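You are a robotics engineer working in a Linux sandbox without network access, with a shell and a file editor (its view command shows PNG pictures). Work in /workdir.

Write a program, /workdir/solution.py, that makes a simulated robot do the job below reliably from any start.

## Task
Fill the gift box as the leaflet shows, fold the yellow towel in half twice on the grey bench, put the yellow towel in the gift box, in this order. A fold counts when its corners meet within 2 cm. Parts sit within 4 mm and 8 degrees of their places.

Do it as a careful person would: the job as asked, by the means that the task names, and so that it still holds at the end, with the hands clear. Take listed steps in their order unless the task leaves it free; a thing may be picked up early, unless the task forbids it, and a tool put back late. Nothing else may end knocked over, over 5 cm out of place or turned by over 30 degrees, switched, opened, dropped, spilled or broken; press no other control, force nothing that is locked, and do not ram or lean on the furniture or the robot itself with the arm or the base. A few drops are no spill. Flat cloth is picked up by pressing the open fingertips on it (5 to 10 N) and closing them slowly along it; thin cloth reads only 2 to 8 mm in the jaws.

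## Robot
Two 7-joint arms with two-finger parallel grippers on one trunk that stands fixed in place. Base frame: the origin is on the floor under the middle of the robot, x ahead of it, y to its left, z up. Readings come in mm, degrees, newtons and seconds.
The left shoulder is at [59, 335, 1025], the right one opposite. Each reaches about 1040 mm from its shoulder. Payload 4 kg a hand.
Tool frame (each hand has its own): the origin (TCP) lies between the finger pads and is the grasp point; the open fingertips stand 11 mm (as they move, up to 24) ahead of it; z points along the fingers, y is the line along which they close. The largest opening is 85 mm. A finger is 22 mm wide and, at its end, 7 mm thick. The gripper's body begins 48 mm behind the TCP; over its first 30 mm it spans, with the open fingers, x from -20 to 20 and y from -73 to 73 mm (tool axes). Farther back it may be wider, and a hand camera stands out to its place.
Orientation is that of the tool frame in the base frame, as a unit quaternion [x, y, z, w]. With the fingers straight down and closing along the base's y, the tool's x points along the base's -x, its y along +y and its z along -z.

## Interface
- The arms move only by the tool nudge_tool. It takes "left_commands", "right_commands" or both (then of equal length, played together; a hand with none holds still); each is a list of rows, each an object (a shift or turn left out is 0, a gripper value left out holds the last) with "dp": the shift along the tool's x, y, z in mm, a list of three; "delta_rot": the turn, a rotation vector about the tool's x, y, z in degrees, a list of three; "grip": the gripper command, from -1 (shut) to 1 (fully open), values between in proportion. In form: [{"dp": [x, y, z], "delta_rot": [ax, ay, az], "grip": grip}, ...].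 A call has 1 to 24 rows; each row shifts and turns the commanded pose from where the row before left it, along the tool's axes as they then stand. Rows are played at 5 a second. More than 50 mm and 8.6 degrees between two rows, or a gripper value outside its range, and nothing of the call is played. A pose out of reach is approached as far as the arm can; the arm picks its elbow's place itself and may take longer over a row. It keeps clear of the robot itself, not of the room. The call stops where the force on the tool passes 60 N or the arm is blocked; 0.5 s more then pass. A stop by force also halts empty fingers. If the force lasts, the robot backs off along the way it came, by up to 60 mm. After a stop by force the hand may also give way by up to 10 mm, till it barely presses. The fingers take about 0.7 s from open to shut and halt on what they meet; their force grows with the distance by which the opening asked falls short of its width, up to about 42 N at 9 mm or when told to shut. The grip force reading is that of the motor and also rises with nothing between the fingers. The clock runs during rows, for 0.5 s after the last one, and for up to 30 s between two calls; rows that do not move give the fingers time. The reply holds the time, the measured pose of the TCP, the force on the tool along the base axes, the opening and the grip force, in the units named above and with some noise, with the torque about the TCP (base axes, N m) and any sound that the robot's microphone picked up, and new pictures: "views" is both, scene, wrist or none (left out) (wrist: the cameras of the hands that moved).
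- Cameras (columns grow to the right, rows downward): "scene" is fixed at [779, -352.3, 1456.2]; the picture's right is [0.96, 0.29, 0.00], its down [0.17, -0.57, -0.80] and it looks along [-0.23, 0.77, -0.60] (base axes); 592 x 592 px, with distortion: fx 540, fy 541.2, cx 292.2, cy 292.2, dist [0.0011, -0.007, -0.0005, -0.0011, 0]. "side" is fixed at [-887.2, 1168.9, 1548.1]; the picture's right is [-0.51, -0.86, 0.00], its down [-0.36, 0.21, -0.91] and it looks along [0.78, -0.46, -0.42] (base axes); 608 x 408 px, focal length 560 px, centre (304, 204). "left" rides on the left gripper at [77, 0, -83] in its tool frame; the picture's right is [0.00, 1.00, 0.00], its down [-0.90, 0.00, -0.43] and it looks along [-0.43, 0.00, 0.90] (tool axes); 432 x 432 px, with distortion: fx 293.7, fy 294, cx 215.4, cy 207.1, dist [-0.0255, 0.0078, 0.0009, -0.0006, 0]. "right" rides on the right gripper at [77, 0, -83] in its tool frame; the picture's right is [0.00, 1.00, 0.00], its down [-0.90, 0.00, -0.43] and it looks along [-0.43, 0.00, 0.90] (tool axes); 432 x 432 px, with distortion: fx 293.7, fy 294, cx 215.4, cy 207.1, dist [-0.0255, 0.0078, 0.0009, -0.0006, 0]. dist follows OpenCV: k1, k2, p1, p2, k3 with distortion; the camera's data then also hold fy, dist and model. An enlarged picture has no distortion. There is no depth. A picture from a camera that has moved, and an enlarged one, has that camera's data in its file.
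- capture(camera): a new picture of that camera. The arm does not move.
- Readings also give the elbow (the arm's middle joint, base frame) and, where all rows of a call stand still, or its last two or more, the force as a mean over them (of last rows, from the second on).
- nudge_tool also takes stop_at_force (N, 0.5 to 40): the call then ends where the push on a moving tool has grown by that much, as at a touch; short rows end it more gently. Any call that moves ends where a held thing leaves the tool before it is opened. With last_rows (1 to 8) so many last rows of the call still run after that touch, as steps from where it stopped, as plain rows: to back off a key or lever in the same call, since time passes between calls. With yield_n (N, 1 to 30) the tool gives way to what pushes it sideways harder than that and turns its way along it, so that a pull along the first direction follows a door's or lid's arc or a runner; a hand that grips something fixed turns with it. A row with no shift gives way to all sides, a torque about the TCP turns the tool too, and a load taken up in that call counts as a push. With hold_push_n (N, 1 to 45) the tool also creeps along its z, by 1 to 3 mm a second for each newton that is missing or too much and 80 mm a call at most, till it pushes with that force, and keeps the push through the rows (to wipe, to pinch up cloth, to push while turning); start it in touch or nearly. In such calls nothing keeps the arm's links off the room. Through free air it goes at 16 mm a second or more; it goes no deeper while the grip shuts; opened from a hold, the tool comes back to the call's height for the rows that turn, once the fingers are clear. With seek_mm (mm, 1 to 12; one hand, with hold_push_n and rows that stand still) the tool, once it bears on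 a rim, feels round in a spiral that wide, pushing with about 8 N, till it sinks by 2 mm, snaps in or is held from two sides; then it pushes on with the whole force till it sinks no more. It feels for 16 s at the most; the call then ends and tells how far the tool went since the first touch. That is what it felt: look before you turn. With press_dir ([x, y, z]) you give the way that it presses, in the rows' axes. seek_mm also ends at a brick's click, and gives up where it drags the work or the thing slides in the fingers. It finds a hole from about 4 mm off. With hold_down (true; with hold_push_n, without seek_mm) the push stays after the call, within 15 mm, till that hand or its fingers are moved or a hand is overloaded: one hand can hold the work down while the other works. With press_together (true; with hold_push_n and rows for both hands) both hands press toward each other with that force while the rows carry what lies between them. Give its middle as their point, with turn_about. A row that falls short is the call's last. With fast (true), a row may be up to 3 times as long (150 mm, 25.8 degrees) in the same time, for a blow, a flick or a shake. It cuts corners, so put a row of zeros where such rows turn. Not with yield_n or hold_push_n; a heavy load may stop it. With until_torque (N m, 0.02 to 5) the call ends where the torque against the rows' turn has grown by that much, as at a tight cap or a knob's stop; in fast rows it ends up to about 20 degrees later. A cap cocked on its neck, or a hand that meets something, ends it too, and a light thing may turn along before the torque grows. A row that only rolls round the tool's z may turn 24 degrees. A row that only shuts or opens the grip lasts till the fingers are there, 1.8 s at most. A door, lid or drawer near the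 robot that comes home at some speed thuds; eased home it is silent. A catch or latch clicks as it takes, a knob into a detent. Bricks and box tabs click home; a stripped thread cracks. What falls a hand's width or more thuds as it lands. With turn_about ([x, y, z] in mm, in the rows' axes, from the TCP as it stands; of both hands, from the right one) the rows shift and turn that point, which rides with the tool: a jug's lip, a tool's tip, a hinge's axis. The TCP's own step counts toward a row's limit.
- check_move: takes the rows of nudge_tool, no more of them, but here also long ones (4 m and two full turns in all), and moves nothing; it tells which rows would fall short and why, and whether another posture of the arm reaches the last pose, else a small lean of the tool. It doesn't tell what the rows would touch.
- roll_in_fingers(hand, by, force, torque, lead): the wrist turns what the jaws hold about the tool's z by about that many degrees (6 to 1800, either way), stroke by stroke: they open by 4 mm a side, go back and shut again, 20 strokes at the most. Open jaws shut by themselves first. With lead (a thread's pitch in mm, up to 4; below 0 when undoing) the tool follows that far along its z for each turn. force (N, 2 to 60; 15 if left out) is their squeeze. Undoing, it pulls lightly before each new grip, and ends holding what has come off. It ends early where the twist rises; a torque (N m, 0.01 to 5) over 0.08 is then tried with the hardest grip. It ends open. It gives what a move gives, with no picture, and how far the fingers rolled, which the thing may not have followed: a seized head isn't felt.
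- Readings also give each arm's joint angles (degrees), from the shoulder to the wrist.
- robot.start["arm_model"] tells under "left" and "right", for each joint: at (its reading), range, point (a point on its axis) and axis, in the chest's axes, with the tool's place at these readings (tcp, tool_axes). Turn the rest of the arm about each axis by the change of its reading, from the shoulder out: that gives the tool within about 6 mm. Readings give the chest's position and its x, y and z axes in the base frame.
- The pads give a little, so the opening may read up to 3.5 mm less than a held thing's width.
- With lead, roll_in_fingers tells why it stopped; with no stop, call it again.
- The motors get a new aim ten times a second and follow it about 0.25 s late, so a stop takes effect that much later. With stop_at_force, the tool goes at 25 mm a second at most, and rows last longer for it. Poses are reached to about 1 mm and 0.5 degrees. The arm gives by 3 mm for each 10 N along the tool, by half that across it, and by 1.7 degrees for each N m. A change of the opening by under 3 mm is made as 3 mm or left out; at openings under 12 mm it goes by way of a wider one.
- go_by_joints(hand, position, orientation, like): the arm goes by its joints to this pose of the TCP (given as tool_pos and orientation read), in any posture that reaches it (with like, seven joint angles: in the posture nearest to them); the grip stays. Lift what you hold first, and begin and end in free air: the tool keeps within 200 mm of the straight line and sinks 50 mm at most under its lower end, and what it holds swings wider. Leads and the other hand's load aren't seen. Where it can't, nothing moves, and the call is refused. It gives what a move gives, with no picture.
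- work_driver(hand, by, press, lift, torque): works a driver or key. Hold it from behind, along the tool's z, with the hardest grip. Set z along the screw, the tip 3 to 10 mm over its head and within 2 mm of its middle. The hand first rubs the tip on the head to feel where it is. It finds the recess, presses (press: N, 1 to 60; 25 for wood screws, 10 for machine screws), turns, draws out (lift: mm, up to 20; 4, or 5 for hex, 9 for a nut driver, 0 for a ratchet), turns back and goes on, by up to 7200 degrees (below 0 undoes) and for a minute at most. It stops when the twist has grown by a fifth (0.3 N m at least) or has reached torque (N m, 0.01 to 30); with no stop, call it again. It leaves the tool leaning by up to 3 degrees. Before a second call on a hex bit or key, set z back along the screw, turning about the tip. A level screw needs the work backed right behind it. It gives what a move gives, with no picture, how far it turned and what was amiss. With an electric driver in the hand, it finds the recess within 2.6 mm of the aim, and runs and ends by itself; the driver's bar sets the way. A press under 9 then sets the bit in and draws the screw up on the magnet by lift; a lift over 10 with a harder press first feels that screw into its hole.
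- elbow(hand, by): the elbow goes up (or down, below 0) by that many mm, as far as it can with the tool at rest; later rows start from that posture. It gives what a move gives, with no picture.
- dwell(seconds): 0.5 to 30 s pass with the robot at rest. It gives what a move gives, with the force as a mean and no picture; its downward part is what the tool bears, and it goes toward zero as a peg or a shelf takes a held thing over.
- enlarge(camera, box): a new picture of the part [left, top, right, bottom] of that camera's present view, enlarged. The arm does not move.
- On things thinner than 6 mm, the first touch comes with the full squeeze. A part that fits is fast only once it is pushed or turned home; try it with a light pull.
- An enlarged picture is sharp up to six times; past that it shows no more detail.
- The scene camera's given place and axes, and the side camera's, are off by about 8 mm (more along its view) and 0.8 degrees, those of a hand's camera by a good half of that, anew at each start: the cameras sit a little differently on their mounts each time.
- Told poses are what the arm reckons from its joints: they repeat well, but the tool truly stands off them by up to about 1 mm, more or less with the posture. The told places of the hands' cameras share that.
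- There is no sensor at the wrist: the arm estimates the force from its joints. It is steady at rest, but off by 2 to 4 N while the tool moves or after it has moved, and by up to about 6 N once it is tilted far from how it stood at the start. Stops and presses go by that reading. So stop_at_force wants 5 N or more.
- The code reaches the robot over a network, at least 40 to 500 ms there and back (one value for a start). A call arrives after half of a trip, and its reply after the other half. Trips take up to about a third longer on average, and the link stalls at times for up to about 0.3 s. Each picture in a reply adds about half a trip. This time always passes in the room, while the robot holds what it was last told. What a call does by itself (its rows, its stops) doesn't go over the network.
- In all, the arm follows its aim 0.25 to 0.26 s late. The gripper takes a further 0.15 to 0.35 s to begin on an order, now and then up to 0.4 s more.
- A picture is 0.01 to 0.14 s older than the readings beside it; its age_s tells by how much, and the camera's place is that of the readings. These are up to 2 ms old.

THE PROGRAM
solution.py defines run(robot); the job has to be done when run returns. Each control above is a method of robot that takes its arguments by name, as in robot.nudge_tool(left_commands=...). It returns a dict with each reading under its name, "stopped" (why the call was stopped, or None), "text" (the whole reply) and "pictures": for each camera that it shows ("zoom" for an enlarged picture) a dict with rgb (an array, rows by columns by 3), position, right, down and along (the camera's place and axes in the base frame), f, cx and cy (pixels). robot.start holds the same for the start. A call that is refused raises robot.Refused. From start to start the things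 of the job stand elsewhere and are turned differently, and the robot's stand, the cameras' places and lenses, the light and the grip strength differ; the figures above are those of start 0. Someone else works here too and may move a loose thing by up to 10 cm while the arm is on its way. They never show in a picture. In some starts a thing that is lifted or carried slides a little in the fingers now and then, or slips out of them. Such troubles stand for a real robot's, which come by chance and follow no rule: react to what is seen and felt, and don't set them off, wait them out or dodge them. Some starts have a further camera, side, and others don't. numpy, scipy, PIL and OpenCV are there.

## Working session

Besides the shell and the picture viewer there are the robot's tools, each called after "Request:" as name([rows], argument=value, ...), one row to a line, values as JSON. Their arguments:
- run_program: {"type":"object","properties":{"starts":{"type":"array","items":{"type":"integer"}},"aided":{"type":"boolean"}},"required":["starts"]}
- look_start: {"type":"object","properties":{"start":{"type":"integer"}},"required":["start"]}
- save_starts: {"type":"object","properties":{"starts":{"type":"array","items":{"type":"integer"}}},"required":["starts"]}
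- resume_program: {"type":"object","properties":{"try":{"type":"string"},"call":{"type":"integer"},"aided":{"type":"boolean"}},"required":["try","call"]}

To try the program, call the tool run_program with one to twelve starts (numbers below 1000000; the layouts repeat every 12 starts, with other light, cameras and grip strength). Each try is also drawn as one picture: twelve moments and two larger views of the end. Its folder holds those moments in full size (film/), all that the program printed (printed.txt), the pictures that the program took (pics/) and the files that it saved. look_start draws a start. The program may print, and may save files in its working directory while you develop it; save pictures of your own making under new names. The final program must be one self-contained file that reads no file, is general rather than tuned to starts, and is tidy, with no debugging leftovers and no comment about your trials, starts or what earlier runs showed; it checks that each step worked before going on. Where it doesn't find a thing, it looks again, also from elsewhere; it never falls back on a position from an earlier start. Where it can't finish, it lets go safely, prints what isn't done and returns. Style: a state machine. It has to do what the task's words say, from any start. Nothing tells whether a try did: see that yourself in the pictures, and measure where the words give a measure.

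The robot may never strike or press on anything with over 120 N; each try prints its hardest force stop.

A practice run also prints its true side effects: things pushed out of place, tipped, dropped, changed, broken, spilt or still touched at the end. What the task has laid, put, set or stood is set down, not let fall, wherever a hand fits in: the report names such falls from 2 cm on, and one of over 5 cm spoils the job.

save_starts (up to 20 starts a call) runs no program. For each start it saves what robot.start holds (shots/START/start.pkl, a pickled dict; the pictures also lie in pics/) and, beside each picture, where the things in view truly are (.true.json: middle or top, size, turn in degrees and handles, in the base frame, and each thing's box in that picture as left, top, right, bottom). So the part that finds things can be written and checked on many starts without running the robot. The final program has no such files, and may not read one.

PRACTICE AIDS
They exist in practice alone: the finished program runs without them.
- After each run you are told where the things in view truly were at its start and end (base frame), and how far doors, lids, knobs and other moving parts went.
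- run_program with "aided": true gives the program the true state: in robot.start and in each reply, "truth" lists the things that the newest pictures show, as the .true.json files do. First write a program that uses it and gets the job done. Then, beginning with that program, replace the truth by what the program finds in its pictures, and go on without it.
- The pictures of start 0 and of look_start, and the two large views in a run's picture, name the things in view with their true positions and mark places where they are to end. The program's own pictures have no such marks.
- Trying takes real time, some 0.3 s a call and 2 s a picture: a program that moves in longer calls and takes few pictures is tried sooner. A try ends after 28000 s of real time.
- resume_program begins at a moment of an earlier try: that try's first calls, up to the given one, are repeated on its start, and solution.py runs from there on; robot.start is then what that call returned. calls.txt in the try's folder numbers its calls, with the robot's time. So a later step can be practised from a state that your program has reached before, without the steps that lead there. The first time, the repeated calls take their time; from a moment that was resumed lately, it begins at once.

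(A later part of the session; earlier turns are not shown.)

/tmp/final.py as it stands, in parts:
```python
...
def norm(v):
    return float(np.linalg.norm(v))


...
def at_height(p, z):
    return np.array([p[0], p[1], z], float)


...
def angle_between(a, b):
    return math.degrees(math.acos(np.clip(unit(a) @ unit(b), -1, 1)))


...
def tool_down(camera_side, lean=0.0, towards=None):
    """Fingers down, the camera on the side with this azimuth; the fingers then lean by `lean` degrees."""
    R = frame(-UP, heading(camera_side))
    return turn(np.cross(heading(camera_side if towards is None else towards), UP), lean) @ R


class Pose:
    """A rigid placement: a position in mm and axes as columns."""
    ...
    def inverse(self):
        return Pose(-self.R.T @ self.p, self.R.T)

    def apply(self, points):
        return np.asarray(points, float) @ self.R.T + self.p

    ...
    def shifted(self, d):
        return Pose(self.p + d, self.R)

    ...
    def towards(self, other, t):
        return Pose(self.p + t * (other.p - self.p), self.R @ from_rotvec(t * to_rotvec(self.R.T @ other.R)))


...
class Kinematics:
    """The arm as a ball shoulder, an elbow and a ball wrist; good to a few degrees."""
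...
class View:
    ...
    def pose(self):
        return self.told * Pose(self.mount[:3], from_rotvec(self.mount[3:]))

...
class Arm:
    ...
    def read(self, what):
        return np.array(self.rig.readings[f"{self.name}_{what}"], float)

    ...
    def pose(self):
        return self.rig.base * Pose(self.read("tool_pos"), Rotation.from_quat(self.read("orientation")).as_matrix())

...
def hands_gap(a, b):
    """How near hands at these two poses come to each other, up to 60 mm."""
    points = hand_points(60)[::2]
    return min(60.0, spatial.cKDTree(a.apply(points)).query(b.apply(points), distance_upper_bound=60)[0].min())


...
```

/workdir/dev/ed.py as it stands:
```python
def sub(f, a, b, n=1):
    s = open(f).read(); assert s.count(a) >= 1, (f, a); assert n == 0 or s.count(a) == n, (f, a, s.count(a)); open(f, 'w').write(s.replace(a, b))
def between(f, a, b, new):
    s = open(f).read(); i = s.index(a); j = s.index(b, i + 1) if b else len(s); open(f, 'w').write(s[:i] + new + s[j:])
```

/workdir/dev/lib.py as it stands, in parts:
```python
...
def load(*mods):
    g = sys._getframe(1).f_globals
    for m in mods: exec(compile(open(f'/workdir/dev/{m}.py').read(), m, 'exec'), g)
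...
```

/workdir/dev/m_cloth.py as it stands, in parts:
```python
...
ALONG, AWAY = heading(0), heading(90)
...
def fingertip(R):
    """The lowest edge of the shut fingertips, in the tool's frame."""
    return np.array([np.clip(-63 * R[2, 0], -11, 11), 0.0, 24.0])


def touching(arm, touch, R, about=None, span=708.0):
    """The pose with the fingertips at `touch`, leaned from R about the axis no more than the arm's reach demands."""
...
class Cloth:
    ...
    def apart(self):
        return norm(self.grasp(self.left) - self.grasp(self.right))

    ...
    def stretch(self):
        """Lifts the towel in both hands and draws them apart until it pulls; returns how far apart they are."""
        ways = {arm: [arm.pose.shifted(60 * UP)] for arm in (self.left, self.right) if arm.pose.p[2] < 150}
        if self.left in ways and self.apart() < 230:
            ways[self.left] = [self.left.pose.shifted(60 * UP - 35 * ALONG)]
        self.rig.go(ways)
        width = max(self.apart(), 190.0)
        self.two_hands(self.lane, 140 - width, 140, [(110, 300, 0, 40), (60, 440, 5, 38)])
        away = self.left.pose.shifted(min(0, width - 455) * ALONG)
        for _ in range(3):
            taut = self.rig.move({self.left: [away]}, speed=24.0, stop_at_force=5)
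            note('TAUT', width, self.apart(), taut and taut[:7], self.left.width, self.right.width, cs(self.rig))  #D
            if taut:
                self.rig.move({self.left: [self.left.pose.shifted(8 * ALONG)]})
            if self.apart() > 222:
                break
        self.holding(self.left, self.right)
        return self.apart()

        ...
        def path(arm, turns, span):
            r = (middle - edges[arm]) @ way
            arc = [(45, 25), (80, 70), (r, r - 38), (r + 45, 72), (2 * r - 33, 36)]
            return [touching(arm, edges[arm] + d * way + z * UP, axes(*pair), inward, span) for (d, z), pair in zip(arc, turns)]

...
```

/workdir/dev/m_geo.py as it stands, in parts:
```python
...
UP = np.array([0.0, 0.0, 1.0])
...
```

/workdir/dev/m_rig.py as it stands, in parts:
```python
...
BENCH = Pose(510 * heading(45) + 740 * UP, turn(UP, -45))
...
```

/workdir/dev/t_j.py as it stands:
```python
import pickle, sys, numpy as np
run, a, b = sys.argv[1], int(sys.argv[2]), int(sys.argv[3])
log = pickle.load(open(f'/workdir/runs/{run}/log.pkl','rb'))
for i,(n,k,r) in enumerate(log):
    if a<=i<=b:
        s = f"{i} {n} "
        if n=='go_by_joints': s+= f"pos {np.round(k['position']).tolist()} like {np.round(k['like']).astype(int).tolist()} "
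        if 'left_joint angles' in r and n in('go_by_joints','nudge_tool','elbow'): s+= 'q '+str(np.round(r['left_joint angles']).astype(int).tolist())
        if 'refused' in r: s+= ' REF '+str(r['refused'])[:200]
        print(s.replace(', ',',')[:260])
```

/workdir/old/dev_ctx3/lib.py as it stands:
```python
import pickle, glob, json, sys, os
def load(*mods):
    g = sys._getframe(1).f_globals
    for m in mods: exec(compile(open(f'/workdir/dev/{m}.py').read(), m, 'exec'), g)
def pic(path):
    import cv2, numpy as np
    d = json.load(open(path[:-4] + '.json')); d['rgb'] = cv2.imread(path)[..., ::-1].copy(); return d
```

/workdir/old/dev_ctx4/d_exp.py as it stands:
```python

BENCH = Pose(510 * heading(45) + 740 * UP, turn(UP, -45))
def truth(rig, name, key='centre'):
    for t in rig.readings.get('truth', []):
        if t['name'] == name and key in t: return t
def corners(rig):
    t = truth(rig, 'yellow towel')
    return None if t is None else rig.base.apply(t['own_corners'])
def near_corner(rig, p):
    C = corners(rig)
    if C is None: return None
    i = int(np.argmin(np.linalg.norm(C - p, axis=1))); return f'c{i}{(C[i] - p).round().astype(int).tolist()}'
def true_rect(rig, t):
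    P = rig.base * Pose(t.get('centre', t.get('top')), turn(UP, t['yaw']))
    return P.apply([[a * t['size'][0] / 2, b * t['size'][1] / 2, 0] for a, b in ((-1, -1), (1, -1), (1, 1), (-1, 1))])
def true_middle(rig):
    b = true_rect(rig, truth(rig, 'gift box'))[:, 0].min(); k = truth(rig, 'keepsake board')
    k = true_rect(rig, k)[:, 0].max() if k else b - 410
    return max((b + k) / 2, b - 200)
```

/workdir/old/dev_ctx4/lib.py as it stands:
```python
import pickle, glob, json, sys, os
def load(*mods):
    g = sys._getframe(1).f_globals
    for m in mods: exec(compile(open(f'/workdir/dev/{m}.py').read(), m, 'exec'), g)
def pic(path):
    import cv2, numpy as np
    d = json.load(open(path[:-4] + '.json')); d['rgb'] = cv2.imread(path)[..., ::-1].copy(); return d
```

```bash
cd /workdir/dev; ./lo 048_start88 125 156 220; echo; ./lo 048_start95 195 212 220; cat t_hh.py
```

```text
[127 246] PINCH left w 4.3 [56,51,3] lean 0.3 c0[10,-9,17] 43.5
[129 248.6]   ! ['left hand out of reach,approached as far as the arm can: row 1']
[132 256.5] TIPS (-55,86 f1.4 d257 c2[-110,58,20])
[134 258.1] TIPS (-173,97 f5.1 d348 c2[9,-4,15])
[138 267.5] PINCH right w 5.9 [-148,120,4] lean 40.2 c2[2,-5,24] 41.7
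[139 268.6] NEARHANDS [29,15,3,5,3,3,7,5,16,30,46,45,45,44,43,42]
[148 289.1] TAUT 190 245.5 stopped 4.3 5.2 [[-173,52,458],[21,-55,247],[71,51,461],[59,54,482]]
[151 296.8] TROUBLE spread a move was cut short (stopped in row 5 (right hand): the arm was blocked; the commanded pose is now the measured one)

[200 431.9] TIPS (-45,51 f0.3 d291 c2[2,4,-1])
[204 441] PINCH right w 3.8 [-26,76,2] lean 23.5 c2[3,-9,2] 60
[205 442.9] NEARHANDS [39,27,17,2,2,3,3,4,23,46,45,43,41,40,38]
[208 450.8] TROUBLE spread a move was cut short (stopped in row 2 (right hand): the force on the tool changed by as much as was asked (hand on the other arm); the commanded pose now lies on the row's line,as far along as
[208 450.8] NEARHANDS [3,3,3,11,29,46,60,60,60,60,60,60,60,60,60]
[210 454.1] NEARHANDS [5,2,6,13,20]
from lib import *
import re
load('m_geo','m_kin','m_rig','d_exp','m_col','m_out','m_box','m_part','m_hand')
from scipy import spatial
base=BENCH.inverse()
def gap(T,W):
    if norm(T[0].p-T[1].p)>500: return 80
    return min(80,spatial.cKDTree(T[0].apply(hand_points(W[0])[::2])).query(T[1].apply(hand_points(W[1])[::2]),distance_upper_bound=80)[0].min())
for run in sorted(sum((glob.glob(f'/workdir/runs/{p}_start*') for p in sys.argv[1:]),[])):
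    if not os.path.exists(run+'/log.pkl'): continue
    log=pickle.load(open(run+'/log.pkl','rb')); acc={}
    st={int(m[1]):m[2] for m in re.finditer(r'\[(\d+) [\d.]+\] STATE (\w+)',open(run+'/log.txt').read())}; s=None; out=[]
    for i,(n,k,r) in enumerate(log):
        if n=='nudge_tool':
            T=[(base*Pose(acc[h+'_tool_pos'],Rotation.from_quat(acc[h+'_orientation']).as_matrix())) for h in('left','right')]; W=[round(acc[h+'_width']) for h in('left','right')]; ds=[gap(T,W)]
            for j in range(max(len(k.get(h+'_commands',[])) for h in('left','right'))):
                for a,h in enumerate(('left','right')):
                    if h+'_commands' in k:
                        row=k[h+'_commands'][j]; T[a]=T[a]*Pose(row.get('dp',[0,0,0]),from_rotvec(np.radians(row.get('delta_rot',[0,0,0]))))
                ds.append(gap(T,W))
            if min(ds)<22: out.append(f"{s[:6] if s else s}{i}:{ds[0]:.0f}>{min(ds):.0f}>{ds[-1]:.0f}")
        acc.update(r); s=st.get(i,s)
    print(os.path.basename(run),*out[:14])
```

```bash
cd /workdir/dev; cat lib.py; cat m_hand.py; cat t_hh4.py; ./lo 048_start88 145 153 260; python3 t_j.py 048_start88 146 153
```

```text
import pickle, glob, json, sys, os
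def load(*mods):
    g = sys._getframe(1).f_globals
    for m in mods: exec(compile(open(f'/workdir/dev/{m}.py').read(), m, 'exec'), g)
def pic(path):
    import cv2, numpy as np
    d = json.load(open(path[:-4] + '.json')); d['rgb'] = cv2.imread(path)[..., ::-1].copy(); return d
def views(run, cam=None):
    """(call number, picture dict, reply) of each captured picture of a run"""
    d = glob.glob(f'/workdir/runs/{run}')[0]; log = pickle.load(open(d + '/log.pkl', 'rb'))
    acc = {}
    for i, (n, k, r) in enumerate(log): acc = {**acc, **r}; log[i] = (n, k, acc)
    caps = [(i, c, r) for i, (n, k, r) in enumerate(log) if i for c in r['pictures']]
    fs = sorted(glob.glob(d + '/pics/*.png'), key=lambda f: int(os.path.basename(f).split('_')[0]))[-len(caps):]
    return {i: (pic(f), r) for f, (i, c, r) in zip(fs, caps) if cam in (None, c)}
def wrist(V, k, m, cam='left'):
    g = sys._getframe(1).f_globals; base = g['BENCH'].inverse(); p, r = V[k]
    return g['View'](p, cam, base, m, base * g['Pose'](r[cam + '_tool_pos'], g['Rotation'].from_quat(r[cam + '_orientation']).as_matrix()))
def things(s):
    T = {}
    for f in sorted(glob.glob(f'/workdir/shots/{s}/pics/*.true.json')):
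        for t in json.load(open(f))['things']:
            if 'centre' in t: T[t['name'].split()[0]] = t
    return T
def data30(s):
    """overview, calibration, survey views, zooms {name: [views]} of run 030"""
    import numpy as np
    g = sys._getframe(1).f_globals; base = g['BENCH'].inverse(); m = np.zeros(6)
    V = views(f'030_start{s}'); names = [l.split()[3] for l in open(f'/workdir/runs/030_start{s}/log.txt') if 'ZOOM' in l]; full, zooms = [], {}
    for k in sorted(V):
        p, r = V[k]; T = base * g['Pose'](r['left_tool_pos'], g['Rotation'].from_quat(r['left_orientation']).as_matrix())
        if p['f'] < 300: full.append(g['View'](p, 'left', base, m, T))
        else: zooms.setdefault(names.pop(0), []).append(g['View'](p, 'left', base, m, T, full[-1]))
    return full[:2], full[2:7], full[7:], zooms
def replay(run):
    """{call: View} of a run's left/right pictures, with the calibrated mount taken from the log"""
    import numpy as np, re
    g = sys._getframe(1).f_globals; base = g['BENCH'].inverse(); m = np.zeros(6); out = {}; whole = {}
    for l in open(f'/workdir/runs/{run}/log.txt'):
        if 'CALIB' in l: a, b = re.findall(r'\[([^\[\]]*)\]', l)[-2:]; m[:3] = eval(a); m[3:] = np.radians(eval(b)) / 10
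    for l in open(f'/workdir/runs/{run}/log.txt'):
        if 'MOUNTED' in l: m[:] = eval(l[l.index('MOUNTED') + 8:])
    log = pickle.load(open(f'/workdir/runs/{run}/log.pkl', 'rb'))
    for k, (p, r) in views(run).items():
        cam = log[k][1].get('camera'); hand = cam in ('left', 'right')
        T = base * g['Pose'](r[cam + '_tool_pos'], g['Rotation'].from_quat(r[cam + '_orientation']).as_matrix()) if hand else None
        out[k] = g['View'](p, cam, base, m if cam == 'left' else np.zeros(6), T, whole.get(cam) if log[k][0] == 'enlarge' else None, r[cam + '_width'] if hand else None)
        out[k].truth = {t['name'].split()[0]: t for t in r.get('truth', []) if 'centre' in t}
        if log[k][0] != 'enlarge': whole[cam] = out[k]
    return out

def recal(V):
    """recalibrates the mount of a replay with the present box model"""
    g = sys._getframe(1).f_globals; base = g['BENCH'].inverse(); cal = [V[k] for k in sorted(V) if k <= 19][-5:]; t = cal[-1].truth['gift']
    return g['fit_box'](cal, g['Pose'](g['at_height'](base.apply(t['centre']), 0), g['turn'](g['UP'], t['yaw'] + 45.)), lambda v, b: v.inside(v.project(b.apply(g['EDGE_POINTS'])), 6) & ~g['sample'](g['behind_fingers'](v).astype('f'), v.project(b.apply(g['EDGE_POINTS']))[None])[0].astype(bool), True, (6., 3., 1.5, 1.))[0]


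# ---------------------------------------------------------------- the hand's shape

def finger_reach(opening):
    """How far the fingertips stand ahead of the tool's origin."""
    return 24 - 13 * (opening / 85) ** 2.6


def finger_pieces(opening):
    """The corners of convex pieces that hold the fingers, their links and the palm, in the tool's frame."""
    w, reach = opening / 2, finger_reach(opening)
    sections = [(11, w, w + 7.5, reach), (11, w, w + 14, reach - 37), (14, w - 4, w + 32, reach - 46), (20, 8, max(w + 32, 62), -65), (20, 0, 66, -90)]
    rings = [np.array([[a * x, y, z] for a, y in ((-1, near), (1, near), (1, far), (-1, far))]) for x, near, far, z in sections]
    fingers = [np.vstack(pair) * [1, side, 1] for pair in zip(rings, rings[1:]) for side in (-1, 1)]
    return fingers + [Solid((40, 76, 42)).corners() - 69 * UP]


@functools.lru_cache(None)
def hand_points(opening):
    """Points all over the hand, its camera and the wrist, in the tool's frame."""
    def block(low, high, step):
        size = np.subtract(high, low)
        return Solid(size + step).skin(step)[0].clip(-size / 2, size / 2) + np.add(low, high) / 2

    points = []
    for piece, step in zip(finger_pieces(opening), (5, 5, 8, 8, 11, 11, 12, 12)):
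        a, b = piece[:4], piece[4:]
        for t in np.linspace(0, 1, 1 + math.ceil(abs(a[0, 2] - b[0, 2]) / step)):
            ring = a + t * (b - a)
            points += [np.linspace(p, q, math.ceil(norm(q - p) / step), endpoint=False) for p, q in zip(ring, np.roll(ring, 1, axis=0))]
    points += [block((-20, -38, -80), (20, 38, -48), 12), block((62, -18, -126), (102, 18, -78), 12), block((-56, -21, -130), (-30, 21, -86), 12),
               block((40, -47, -166), (82, 47, -128), 16), Solid((82, 82, 70), 82).skin(13)[0] - 113 * UP, Solid((92, 92, 200), 92).skin(22)[0] - 245 * UP]
    return np.vstack(points)


def hands_gap(a, b):
    """How near hands at these two poses come to each other, up to 60 mm."""
    points = hand_points(60)[::2]
    return min(60.0, spatial.cKDTree(a.apply(points)).query(b.apply(points), distance_upper_bound=60)[0].min())


def clearance(points, obstacles, enough=12.0):
    """How near these points come to the bench or to any of the solids, up to `enough`."""
    gap = min(enough, points[:, 2].min() + 1.5)
    for solid, pose in obstacles:
        near = points[np.abs(points - pose.p).max(axis=1) < norm(solid.half) + gap]
        if len(near) and gap > 0:
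            gap = min(gap, solid.distance(pose.local(near)).min())
    return gap
from lib import *
import re
load('m_geo','m_kin','m_rig','d_exp','m_col','m_out','m_box','m_part','m_hand','m_plan','m_pack','m_cloth')
base=BENCH.inverse()
class A: pass
for run,c,tip in (('044_start60',376,(91,117)),('044_start60',438,(96,134)),('044_start60',491,(188,115))):
    log=pickle.load(open(f'/workdir/runs/{run}/log.pkl','rb')); acc={}
    for n,k,r in log[:c]: acc.update(r)
    arms={}
    for h in('left','right'):
        x=A(); x.name=h; x.kin=Kinematics(log[0][2]['arm_model'][h],base*Pose(log[0][2]['chest position'])); x.pose=base*Pose(acc[h+'_tool_pos'],Rotation.from_quat(acc[h+'_orientation']).as_matrix()); arms[h]=x
    L,R=arms['left'],arms['right']; held=R.pose.apply(fingertip(R.pose.R)); print('held',held.round(),'z axis',R.pose.R[:,2].round(2))
    tip=np.array([*tip,0.])+[0,16,0]
    for side,lean in ((140,-15),(140,-28),(170,-28),(175,-40),(20,45),(20,58),(0,58),(40,58),(60,45),(90,0)):
        Rl=tool_down(side,lean); P=touching(L,tip,Rl,Rl[:,1],712)
        print(side,lean,[round(min(hands_gap(P.shifted(z*UP),R.pose.shifted(d)) for z in (0,40,80))) for d in ([0,0,0],[30,0,0],[50,0,0],[30,0,40])], 'lean',round(angle_between(P.R[:,2],-UP)), round(clearance(P.shifted(4*UP).apply(hand_points(48)),[],12)), end=' | ')
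    print()
[148 289.1] TAUT 190 245.5 stopped 4.3 5.2 [[-173,52,458],[21,-55,247],[71,51,461],[59,54,482]]
[151 296.8] TROUBLE spread a move was cut short (stopped in row 5 (right hand): the arm was blocked; the commanded pose is now the measured one)
146 nudge_tool q [-86,-2,-53,84,-1,93,28]
147 nudge_tool q [-86,-4,-51,80,-2,98,30]
148 nudge_tool q [-93,-6,-45,81,-4,98,42]
149 nudge_tool q [-92,-6,-46,81,-4,98,41]
150 nudge_tool q [-69,36,-49,89,28,69,9]
151 nudge_tool q [-60,48,-40,91,35,54,-5]
152 nudge_tool q [-61,39,-31,108,30,41,-33]
153 nudge_tool q [-61,39,-31,108,30,41,-33]
```

```bash
cd /workdir/dev; cat > t_pp.py <<'E'
from lib import *
load('m_geo','m_kin','m_rig','d_exp','m_col','m_out','m_box','m_part','m_hand','m_plan','m_pack','m_cloth')
base=BENCH.inverse()
run,a,b=sys.argv[1],int(sys.argv[2]),int(sys.argv[3])
log=pickle.load(open(f'/workdir/runs/{run}/log.pkl','rb')); acc={}
for i,(n,k,r) in enumerate(log[:b+1]):
    acc.update(r)
    if i<a or n in('capture','enlarge'): continue
    s=f'{i} {n[:6]}'
    P={}
    for h in('left','right'):
        P[h]=base*Pose(acc[h+'_tool_pos'],Rotation.from_quat(acc[h+'_orientation']).as_matrix())
        s+=f" | {P[h].apply(fingertip(P[h].R)).round().astype(int).tolist()} ln{angle_between(P[h].R[:,2],-UP):.0f} el{base.apply(acc[h+'_elbow']).round().astype(int).tolist()} q{np.round(acc[h+'_joint angles']).astype(int).tolist()} F{norm(acc[h+'_force']):.0f}".replace(', ',',')
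    print(s,'gap',round(hands_gap(P['left'],P['right'])),(r.get('stopped') or '')[:30])
E
python3 t_pp.py 048_start88 136 153; python3 t_pp.py 048_start95 200 209; cat /workdir/runs/048_start88/printed.txt | tail -5; ls /workdir/runs/048_start88
```

```text
136 nudge_ | [-160,199,169] ln8 el[-283,-77,664] q[-73,26,-46,105,26,51,1] F2 | [-158,104,45] ln40 el[76,-348,397] q[75,74,7,32,-9,33,2] F3 gap 48 
137 nudge_ | [-160,199,169] ln8 el[-283,-77,664] q[-73,26,-46,105,26,51,1] F2 | [-158,106,3] ln40 el[74,-342,368] q[75,78,7,31,-9,31,2] F3 gap 57 stopped in row 11 (right hand)
138 nudge_ | [-160,199,169] ln8 el[-283,-77,664] q[-73,26,-46,105,26,51,1] F1 | [-148,120,4] ln40 el[83,-333,355] q[73,80,6,26,-9,33,3] F7 gap 42 
139 nudge_ | [-160,199,169] ln8 el[-283,-77,664] q[-73,26,-46,105,26,51,1] F2 | [-145,118,53] ln40 el[86,-339,384] q[73,76,6,26,-8,38,3] F3 gap 29 
140 nudge_ | [-151,181,196] ln6 el[-276,-98,674] q[-74,23,-48,104,22,56,4] F2 | [-101,117,104] ln39 el[100,-351,437] q[72,69,8,34,-6,39,6] F3 gap 5 
141 nudge_ | [-141,163,222] ln5 el[-267,-120,682] q[-76,20,-50,102,19,61,8] F2 | [-56,116,153] ln38 el[115,-362,476] q[71,63,8,37,-4,42,9] F2 gap 3 
142 nudge_ | [-132,146,248] ln3 el[-260,-135,688] q[-76,17,-52,100,16,67,11] F1 | [-11,114,203] ln39 el[131,-376,511] q[70,57,9,40,-1,44,13] F3 gap 8 
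143 nudge_ | [-123,128,275] ln1 el[-255,-152,693] q[-78,15,-56,98,14,73,13] F2 | [33,112,252] ln39 el[144,-390,536] q[69,53,11,41,2,48,16] F2 gap 17 
144 nudge_ | [-113,109,300] ln0 el[-245,-169,697] q[-79,12,-57,95,10,78,16] F1 | [78,110,301] ln40 el[160,-401,556] q[67,50,11,40,4,52,20] F3 gap 46 
145 nudge_ | [-113,90,356] ln2 el[-216,-216,705] q[-83,5,-56,90,5,86,22] F1 | [79,90,357] ln41 el[166,-419,578] q[67,46,11,38,4,58,22] F3 gap 45 
146 nudge_ | [-112,69,412] ln4 el[-183,-255,705] q[-86,-2,-53,84,-1,93,28] F3 | [79,70,413] ln41 el[169,-434,592] q[68,43,11,33,5,64,22] F2 gap 44 
147 nudge_ | [-113,60,440] ln5 el[-173,-267,704] q[-86,-4,-51,80,-2,98,30] F2 | [79,60,439] ln42 el[169,-441,598] q[68,42,11,31,5,68,22] F3 gap 44 
148 nudge_ | [-167,60,440] ln5 el[-160,-272,703] q[-93,-6,-45,81,-4,98,42] F3 | [78,60,441] ln42 el[169,-441,598] q[68,42,11,31,5,68,22] F3 gap 60 stopped in row 14 (left hand):
149 nudge_ | [-160,60,440] ln5 el[-161,-272,703] q[-92,-6,-46,81,-4,98,41] F0 | [79,60,441] ln42 el[169,-441,598] q[68,42,11,31,5,68,22] F3 gap 60 
150 nudge_ | [-140,236,186] ln0 el[-294,-16,630] q[-69,36,-49,89,28,69,9] F1 | [97,235,184] ln53 el[158,-330,443] q[63,68,13,32,6,30,18] F3 gap 60 
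151 nudge_ | [-114,263,57] ln1 el[-279,61,571] q[-60,48,-40,91,35,54,-5] F3 | [90,229,144] ln50 el[148,-324,422] q[64,71,19,31,-3,31,-14] F5 gap 60 stopped in row 5 (right hand):
152 nudge_ | [-154,190,45] ln0 el[-269,17,614] q[-61,39,-31,108,30,41,-33] F1 | [32,191,46] ln43 el[163,-311,395] q[62,75,8,34,-11,29,-10] F2 gap 60 
153 nudge_ | [-155,190,45] ln0 el[-269,17,614] q[-61,39,-31,108,30,41,-33] F1 | [31,191,45] ln43 el[163,-310,396] q[62,75,8,34,-11,28,-10] F1 gap 60 
201 nudge_ | [-1,200,170] ln8 el[-160,-54,664] q[-34,26,-21,97,16,52,-9] F4 | [-39,65,76] ln23 el[71,-353,404] q[76,73,48,28,-49,65,10] F3 gap 35 
202 nudge_ | [-1,200,170] ln8 el[-160,-53,663] q[-34,26,-21,97,16,52,-9] F4 | [-39,66,23] ln23 el[64,-351,384] q[77,76,46,31,-50,59,13] F3 gap 60 
203 nudge_ | [-1,200,170] ln8 el[-160,-53,663] q[-34,26,-21,97,16,52,-9] F4 | [-39,69,1] ln23 el[64,-347,371] q[77,78,45,31,-50,57,13] F3 gap 60 stopped in row 6 (right hand):
204 nudge_ | [-1,200,170] ln8 el[-160,-53,663] q[-34,26,-21,97,16,52,-9] F4 | [-26,76,2] ln23 el[73,-342,371] q[76,78,44,31,-49,57,14] F9 gap 60 
205 nudge_ | [-1,200,170] ln8 el[-160,-53,663] q[-34,26,-21,97,16,52,-9] F4 | [-24,75,56] ln23 el[80,-345,397] q[75,74,44,28,-47,63,12] F2 gap 39 
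206 nudge_ | [-9,180,199] ln6 el[-171,-77,675] q[-36,22,-23,97,14,57,-5] F2 | [16,83,109] ln26 el[84,-360,441] q[75,68,45,36,-44,60,20] F3 gap 16 
207 nudge_ | [-15,161,228] ln4 el[-178,-98,683] q[-37,19,-24,96,11,64,0] F4 | [55,91,163] ln30 el[87,-379,479] q[77,62,47,42,-43,57,28] F3 gap 4 
208 nudge_ | [-17,154,245] ln3 el[-180,-103,685] q[-38,18,-24,93,10,68,1] F3 | [65,91,184] ln32 el[83,-392,496] q[78,59,47,46,-41,54,32] F2 gap 3 stopped in row 2 (right hand):
209 nudge_ | [-22,150,246] ln2 el[-180,-106,686] q[-37,18,-23,93,9,69,-3] F2 | [61,90,183] ln32 el[80,-393,495] q[79,59,47,46,-41,54,29] F2 gap 4 stopped in row 2 (right hand):
Setback in spread: a move was cut short (stopped in row 5 (right hand): the arm was blocked; the commanded pose is now the measured one).
time up
calls.txt
film
film.png
log.pkl
log.txt
pics
printed.txt
solution.py
```

```bash
cd /workdir/dev; python3 - <<'E'
import pickle, numpy as np
log=pickle.load(open('/workdir/runs/048_start88/log.pkl','rb'))
for c in (150,151):
    n,k,r=log[c]
    for h in ('left','right'):
        print(c,h,[(np.round(x['dp']).astype(int).tolist(),np.round(x['delta_rot'],1).tolist()) for x in k[h+'_commands']][-7:], len(k[h+'_commands']))
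    print(r['text'][:900])
E
grep -c "arm was blocked" /workdir/runs/04[3-8]*/log.txt | grep -v ":0"
```

```text
150 left [([26, -22, 1], [0.0, 0.0, 0.0]), ([26, -22, 1], [0.0, 0.0, 0.0]), ([26, -22, 1], [0.0, 0.0, 0.0]), ([26, -22, 1], [0.0, 0.0, 0.0]), ([17, -14, 22], [0.0, 0.0, 0.0]), ([17, -14, 22], [0.0, 0.0, 0.0]), ([17, -14, 22], [0.0, 0.0, 0.0])] 19
150 right [([21, 18, 16], [-2.6, 3.1, 0.0]), ([20, 17, 18], [-2.6, 3.1, 0.0]), ([19, 16, 20], [-2.6, 3.1, 0.0]), ([18, 15, 21], [-2.6, 3.1, -0.0]), ([0, 0, 30], [-2.1, 2.6, 0.0]), ([-2, -1, 30], [-2.1, 2.6, 0.0]), ([-3, -2, 30], [-2.1, 2.6, -0.0])] 19
clock: 294.6
left_tool_pos: [428.2, 626.4, 949.7]
left_orientation: [0.999, 0.045, 0.002, -0.002]
left_force: [0.8, -0.9, -0.6]
left_ft_torque: [0.02, 0.0, -0.08]
left_width: 4.3
left_finger_force: 22.5
left_joint angles: [-68.7, 35.6, -49.2, 88.6, 28.3, 68.6, 9.3]
left_elbow: [141.2, 557.1, 1369.8]
right_tool_pos: [580.0, 453.1, 945.6]
right_orientation: [0.658, 0.607, 0.445, -0.02]
right_force: [0.0, 1.7, -2.4]
right_ft_torque: [0.34, -0.09, 0.15]
right_width: 4.9
right_finger_force: 22.6
right_joint angles: [63.4, 67.6, 13.2, 32.2, 5.6, 29.8, 17.6]
right_elbow: [238.8, 16.0, 1183.0]
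left joints allow a turn about the tool's z of: [200.0, -260.0]
right joints allow a turn about the tool's z of: [210.0, -170.0]
chest position: [0.1, 0.0, 1024.8]
chest axes: [[1.0, 0.0, 0.0], [0.0, 1.0, 0.0], [0.0, 0.0, 1.0]]
151 left [([7, -1, 26], [-0.0, -0.1, -2.0]), ([7, 0, 26], [-0.0, -0.1, -2.0]), ([7, 0, 26], [-0.0, -0.1, -2.0]), ([7, 0, 26], [-0.0, -0.1, -2.0]), ([7, 0, 26], [-0.0, -0.1, -2.0])] 5
151 right [([0, 1, 0], [-0.0, 0.0, 7.1]), ([0, 2, 0], [-0.0, 0.0, 7.1]), ([0, 2, 0], [-0.0, 0.0, 7.1]), ([0, 2, 0], [-0.0, 0.0, 7.1]), ([0, 1, 0], [-0.0, 0.0, 7.1])] 5
clock: 296.8
left_tool_pos: [466.0, 627.8, 820.9]
left_orientation: [0.993, 0.122, 0.004, 0.008]
left_force: [2.7, -1.9, 0.5]
left_ft_torque: [-0.16, 0.06, -0.23]
left_width: 4.3
left_finger_force: 23.3
left_joint angles: [-60.2, 47.8, -39.8, 91.3, 34.6, 53.9, -5.1]
left_elbow: [206.8, 601.1, 1310.9]
right_tool_pos: [577.7, 451.5, 907.4]
right_orientation: [0.818, 0.387, 0.4, -0.143]
right_force: [-1.9, 3.6, -2.6]
right_ft_torque: [0.14, 0.05, 0.13]
right_width: 5.2
right_finger_force: 22.8
right_joint angles: [64.5, 70.7, 18.7, 30.7, -3.0, 31.1, -13.6]
right_elbow: [236.8, 26.9, 1162.0]
left joints allow a turn about the tool's z of: [200.0, -240.0]
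right joints allow a turn about the tool's z of: [180.0, -210.0]
chest position: [-0.0, -0.1, 1024.8]
chest axes: [[1.0, 0.0, 0.0], [0.0, 1.0, 0.0], [0.0, 0.0, 1.0]]
stops so far: 1
stopped in row 5 (right hand): the arm was blocked; the com
/workdir/runs/048_start88/log.txt:2
```

```bash
cd /workdir/dev; cat > t_st.py <<'E'
from lib import *
import re
load('m_geo','m_kin','m_rig','d_exp','m_col','m_out','m_box','m_part','m_hand','m_plan','m_pack','m_cloth')
base=BENCH.inverse()
class A: pass
def grasp(P): return P.apply(fingertip(P.R))
def path_gap(legs):
    g=[]; ap=[]
    for (a,b),(c,d) in zip(legs,legs[1:]):
        for t in np.linspace(0.12,1,8):
            l,r=a.towards(c,t),b.towards(d,t); g.append(hands_gap(l,r)); ap.append(norm(grasp(l)-grasp(r)))
    return round(min(g)), round(max(ap))
for run in sorted(sum((glob.glob(f'/workdir/runs/{p}_start*') for p in sys.argv[1:]),[])):
    if not os.path.exists(run+'/log.pkl'): continue
    log=pickle.load(open(run+'/log.pkl','rb')); txt=open(run+'/log.txt').read()
    m=re.search(r'LANE (\S+)',txt)
    if not m: continue
    lane=Pose([float(m[1]),0,0]); calls=[int(m[1]) for m in re.finditer(r'\[(\d+) [\d.]+\] STATE spread',txt)]
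    for c in calls:
        acc={}
        for n,k,r in log[:c+1]: acc.update(r)
        arms={}
        for h in('left','right'):
            x=A(); x.name=h; x.kin=Kinematics(log[0][2]['arm_model'][h],base*Pose(log[0][2]['chest position'])); x.pose=base*Pose(acc[h+'_tool_pos'],Rotation.from_quat(acc[h+'_orientation']).as_matrix()); arms[h]=x
        L,R=arms['left'],arms['right']; l0,r0=L.pose,R.pose; apart=norm(grasp(l0)-grasp(r0))
        def two(width,y,z,ll,rl): return touching(L,lane.apply([140-width,y,z]),tool_down(50,ll,90),ALONG), touching(R,lane.apply([140,y,z]),tool_down(130,rl,90),ALONG,712)
        l1=l0.shifted(60*UP-35*ALONG*(apart<230)) if l0.p[2]<150 else l0; r1=r0.shifted(60*UP) if r0.p[2]<150 else r0
        w=max(norm(grasp(l1)-grasp(r1)),190)
        old=path_gap([(l0,r0),(l1,r1),two(w,110,300,0,40)])
        res=[old]
        if r0.p[2]<150 and l0.p[2]>150:
            for z in (60,):
              r1=r0.shifted(25*UP)
              r2=touching(R,lane.apply([140,90,z]),tool_down(130,40,90),ALONG,712)
              l2=touching(L,at_height([lane.p[0]-50,grasp(l0)[1]-20,0],grasp(l0)[2]),l0.R)
              w=max(norm(grasp(l0)-grasp(r0)),190)
              res.append(path_gap([(l0,r0),(l0,r1),(l0,r2),two(w,110,300,0,40)]))
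              res.append(path_gap([(l0,r0),(l0.shifted(40*UP),r0.shifted(40*UP)),(two(w,grasp(l0)[1]-30,250,0,40)[0],two(w,90,150,0,40)[1]),two(w,110,300,0,40)]))
        if old[0]<25: print(os.path.basename(run),c,'L',(grasp(l0)-lane.p).round().astype(int).tolist(),'R',(grasp(r0)-lane.p).round().astype(int).tolist(),'apart',round(apart),res)
E
python3 t_st.py 044 045 046 047 048
```

```text
044_start62 468 L [55, 82, 3] R [161, 236, 70] apart 199 [(17, 220)]
044_start64 575 L [-15, 255, 199] R [21, 191, 0] apart 213 [(12, 206), (54, 266), (60, 271)]
044_start69 489 L [-15, 200, 169] R [-43, 63, 5] apart 216 [(2, 210), (51, 220), (41, 251)]
044_start69 536 L [-14, 255, 200] R [-36, 75, 3] apart 268 [(16, 262), (60, 268), (60, 316)]
047_start80 399 L [-15, 254, 200] R [-72, 82, 3] apart 268 [(6, 262), (60, 268), (60, 316)]
047_start81 354 L [63, 67, 2] R [160, 234, 69] apart 205 [(24, 224)]
048_start86 134 L [-15, 255, 200] R [-58, 91, 5] apart 259 [(3, 253), (60, 266), (60, 308)]
048_start87 83 L [-15, 255, 201] R [-39, 58, 3] apart 280 [(23, 275), (60, 280), (60, 327)]
048_start87 218 L [-15, 255, 200] R [14, 181, 4] apart 211 [(1, 204), (41, 266), (55, 270)]
048_start88 138 L [-98, 199, 169] R [-86, 120, 4] apart 183 [(3, 190), (32, 283), (37, 229)]
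048_start88 243 L [-15, 255, 200] R [16, 98, 0] apart 256 [(19, 251), (60, 266), (60, 306)]
048_start95 204 L [-16, 200, 170] R [-40, 76, 2] apart 210 [(3, 204), (47, 220), (37, 246)]
```

```bash
cd /workdir/dev; python3 - <<'E'
s=open('t_st.py').read()
a=s.index("        if r0.p[2]<150 and l0.p[2]>150:"); b=s.index("        if old[0]<25")
s=s[:a]+'''        if r0.p[2]<150 and l0.p[2]>150:
            for dx,dy,dz in ((110,0,60),(130,0,60),(130,-30,60),(150,-20,70)):
              r1=r0.shifted([max(0,grasp(l0)[0]+dx-grasp(r0)[0]),dy,dz])
              w=max(norm(grasp(l0)-grasp(r1)),190)
              res.append(path_gap([(l0,r0),(l0,r1),two(w,110,300,0,40)]))
'''+s[b:]
open('t_st.py','w').write(s)
E
python3 t_st.py 044 045 046 047 048
```

```text
044_start62 468 L [55, 82, 3] R [161, 236, 70] apart 199 [(17, 220)]
044_start64 575 L [-15, 255, 199] R [21, 191, 0] apart 213 [(12, 206), (37, 208), (50, 208), (59, 212), (60, 215)]
044_start69 489 L [-15, 200, 169] R [-43, 63, 5] apart 216 [(2, 210), (35, 209), (40, 216), (55, 236), (48, 237)]
044_start69 536 L [-14, 255, 200] R [-36, 75, 3] apart 268 [(16, 262), (60, 262), (60, 261), (60, 282), (60, 280)]
047_start80 399 L [-15, 254, 200] R [-72, 82, 3] apart 268 [(6, 262), (60, 259), (60, 258), (60, 277), (60, 275)]
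047_start81 354 L [63, 67, 2] R [160, 234, 69] apart 205 [(24, 224)]
048_start86 134 L [-15, 255, 200] R [-58, 91, 5] apart 259 [(3, 253), (60, 251), (60, 250), (60, 270), (60, 268)]
048_start87 83 L [-15, 255, 201] R [-39, 58, 3] apart 280 [(23, 275), (60, 274), (60, 274), (60, 296), (60, 293)]
048_start87 218 L [-15, 255, 200] R [14, 181, 4] apart 211 [(1, 204), (34, 206), (48, 206), (56, 214), (54, 217)]
048_start88 138 L [-98, 199, 169] R [-86, 120, 4] apart 183 [(3, 190), (31, 190), (36, 190), (42, 199), (40, 203)]
048_start88 243 L [-15, 255, 200] R [16, 98, 0] apart 256 [(19, 251), (60, 252), (60, 253), (60, 268), (60, 266)]
048_start95 204 L [-16, 200, 170] R [-40, 76, 2] apart 210 [(3, 204), (30, 203), (31, 209), (45, 228), (41, 230)]
```

```bash
cd /workdir/dev; python3 - <<'E'
from ed import *
sub('m_cloth.py','''        if self.left in ways and self.apart() < 230:
            ways[self.left] = [self.left.pose.shifted(60 * UP - 35 * ALONG)]
''','''        if self.left not in ways:
            ways[self.right] = [self.right.pose.shifted([max(0, self.left.pose.p[0] + 130 - self.right.pose.p[0]), -15, 60])]
        elif self.apart() < 230:
            ways[self.left] = [self.left.pose.shifted(60 * UP - 35 * ALONG)]
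''')
E
./lo 048_start88 88 123 330; cat d_exp.py | head -60
```

```text
[94 177.2] NEAR [[-202.2,27.9,4],[76.4,25.3,4]] [[64,113,9],[75,30,3],[-203,34,3],[-189,113,16]]
[100 196.1] PINCH left w 6.8 [-188,43,3] lean 2.4 c2[-12,-1,3] 46
[100 196.1] PINCH right w 4.9 [62,41,3] lean 10.7 c1[7,-1,-2] 46
[100 196.1] TOOK [-202.2,27.9,4] [76.4,25.3,4] [[67,104,9],[69,41,1],[-200,42,6],[-187,95,12]]
[105 207.1] CORNER left []
[109 217.2] CORNER left [([-215.8,73.2],1.5,[164,74],'c3[-2,5,-1]')]
[109 217.2] HEM [[-215.8,73.2],[63.2,49.5]] [[59,57,3],[67,278,174],[-199,272,185],[-218,78,3]]
[111 220.9] CORNER left []
[111 220.9] HEM [[-215.8,73.2],[63.2,49.5]] [[59,57,3],[57,174,92],[-209,198,105],[-218,78,3]]
[113 222.6] CORNER left []
[114 222.6] CORNER right [([60.9,56.6],0.1,[76,84],'c0[-1,1,-1]')]
[114 222.6] HEM [[-217.2,73.3],[62.3,56.5]] [[59,57,3],[52,119,46],[-212,155,59],[-218,78,3]]
[116 224.5] CORNER left [([-214.5,62.3],2.2,[108,48],'c3[-2,3,-1]')]
[117 224.5] CORNER right []
[117 224.5] HEM [[-214.5,62.3],[65,45.5]] [[60,56,3],[46,99,23],[-218,124,37],[-216,66,3]]
[118 226.3] LOW [-206,94,22] [42,65,22] [[67,42,3],[47,67,13],[-218,95,26],[-211,37,3]]
[120 229.7] GAP1 worst 32 [[67,39,3],[50,51,9],[-221,64,10],[-211,34,4]]
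[123 234.9] OBLONG [-217.9,27.6,0] 2.2 [285.1,216.8] [289.2,219] 0.967
[123 234.9] TIPS (67,39 f0.2 d171 c0[0,0,-4]) (61,252 f1 d339 c1[-11,-201,2]) (-230,240 f1.2 d469 c2[10,-175,3]) (-207,32 f4.9 d354 c3[-4,2,-3])

def truth(rig, name, key='centre'):
    for t in rig.readings.get('truth', []):
        if t['name'] == name and key in t: return t
def corners(rig):
    t = truth(rig, 'yellow towel')
    return None if t is None or 'own_corners' not in t else rig.base.apply(t['own_corners'])
def near_corner(rig, p):
    C = corners(rig)
    if C is None: return None
    i = int(np.argmin(np.linalg.norm(C - p, axis=1))); return f'c{i}{(C[i] - p).round().astype(int).tolist()}'
def true_rect(rig, t):
    P = rig.base * Pose(t.get('centre', t.get('top')), turn(UP, t['yaw']))
    return P.apply([[a * t['size'][0] / 2, b * t['size'][1] / 2, 0] for a, b in ((-1, -1), (1, -1), (1, 1), (-1, 1))])
def true_bounds(rig):
    c = true_rect(rig, truth(rig, 'gift box')); e = np.vstack([np.linspace(c[i], c[i - 1], 60) for i in range(4)]); b = e[e[:, 1] < 270, 0].min(); k = truth(rig, 'keepsake board')
    k = true_rect(rig, k)[:, 0].max() if k else b - 410
    return k, b
def true_error(rig, part, pose):
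    for t in rig.readings.get('truth', []):
        if t['name'].startswith(part.colour) and 'centre' in t:
            return f"err{(pose.p - rig.base.apply(t['centre'])).round(1).tolist()} tilt {angle_between(pose.R[:, 2], UP):.1f}/{t['tilt']}".replace(', ', ',')
def cs(rig):
    C = corners(rig)
    return '' if C is None else str(np.round(C).astype(int).tolist()).replace(' ', '')
def gaps(rig, folds):
    C = corners(rig)
    if C is None: return ''
    pairs = ((0, 1), (3, 2)) + (((0, 3), (1, 2), (0, 2), (1, 3)) if folds == 2 else ())
    return f"worst {max(norm((C[i] - C[j])[:2]) for i, j in pairs):.0f} {cs(rig)}"
```

```bash
cd /workdir/dev; grep LANE /workdir/runs/04[4-8]*/log.txt | sed 's/.*runs.//; s/log.txt.*LANE//' | tr '\n' ';'; cat t_v.py; python3 t_v.py 3 432 048_start88:105,109,111,113,116,123
```

```text
044_start60/ -10.0 [-202.1, 178.9];044_start62/ -10.0 [-236.0, 176.9];044_start64/ -62.4 [-237.5, 102.6];044_start65/ 20.5 [-196.7, 220.5];044_start69/ 3.2 [-146.8, 185.9];047_start72/ -10.0 [-202.3, 178.4];047_start73/ 77.5 [-137.8, 277.5];047_start78/ 26.3 [-189.3, 226.3];047_start80/ -0.2 [-294.2, 199.8];047_start81/ 3.9 [-146.1, 185.1];047_start82/ 66.9 [-239.7, 266.9];048_start86/ -10.0 [-238.9, 176.8];048_start87/ -3.5 [-163.7, 196.5];048_start88/ -62.4 [-231.1, 102.6];048_start89/ 20.4 [-196.6, 220.4];048_start91/ 42.5 [-162.2, 242.5];048_start95/ 14.8 [-189.0, 214.8];from lib import *
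load('m_geo','m_kin','m_rig','d_exp','m_col','m_out','m_box','m_part','m_hand'); from mont import mont
ims=[]
for a in sys.argv[3:]:
    run,ks=a.split(':'); V=replay(run)
    for k in ks.split(','):
        v=V[max(i for i in V if i<=int(k))]; im=v.rgb[...,::-1].copy(); cv2.putText(im,f'{run[-2:]}:{k}',(3,20),0,.7,(0,255,255),2); ims.append(im)
mont(ims,'/workdir/v/a.png',int(sys.argv[1]),int(sys.argv[2]))
```

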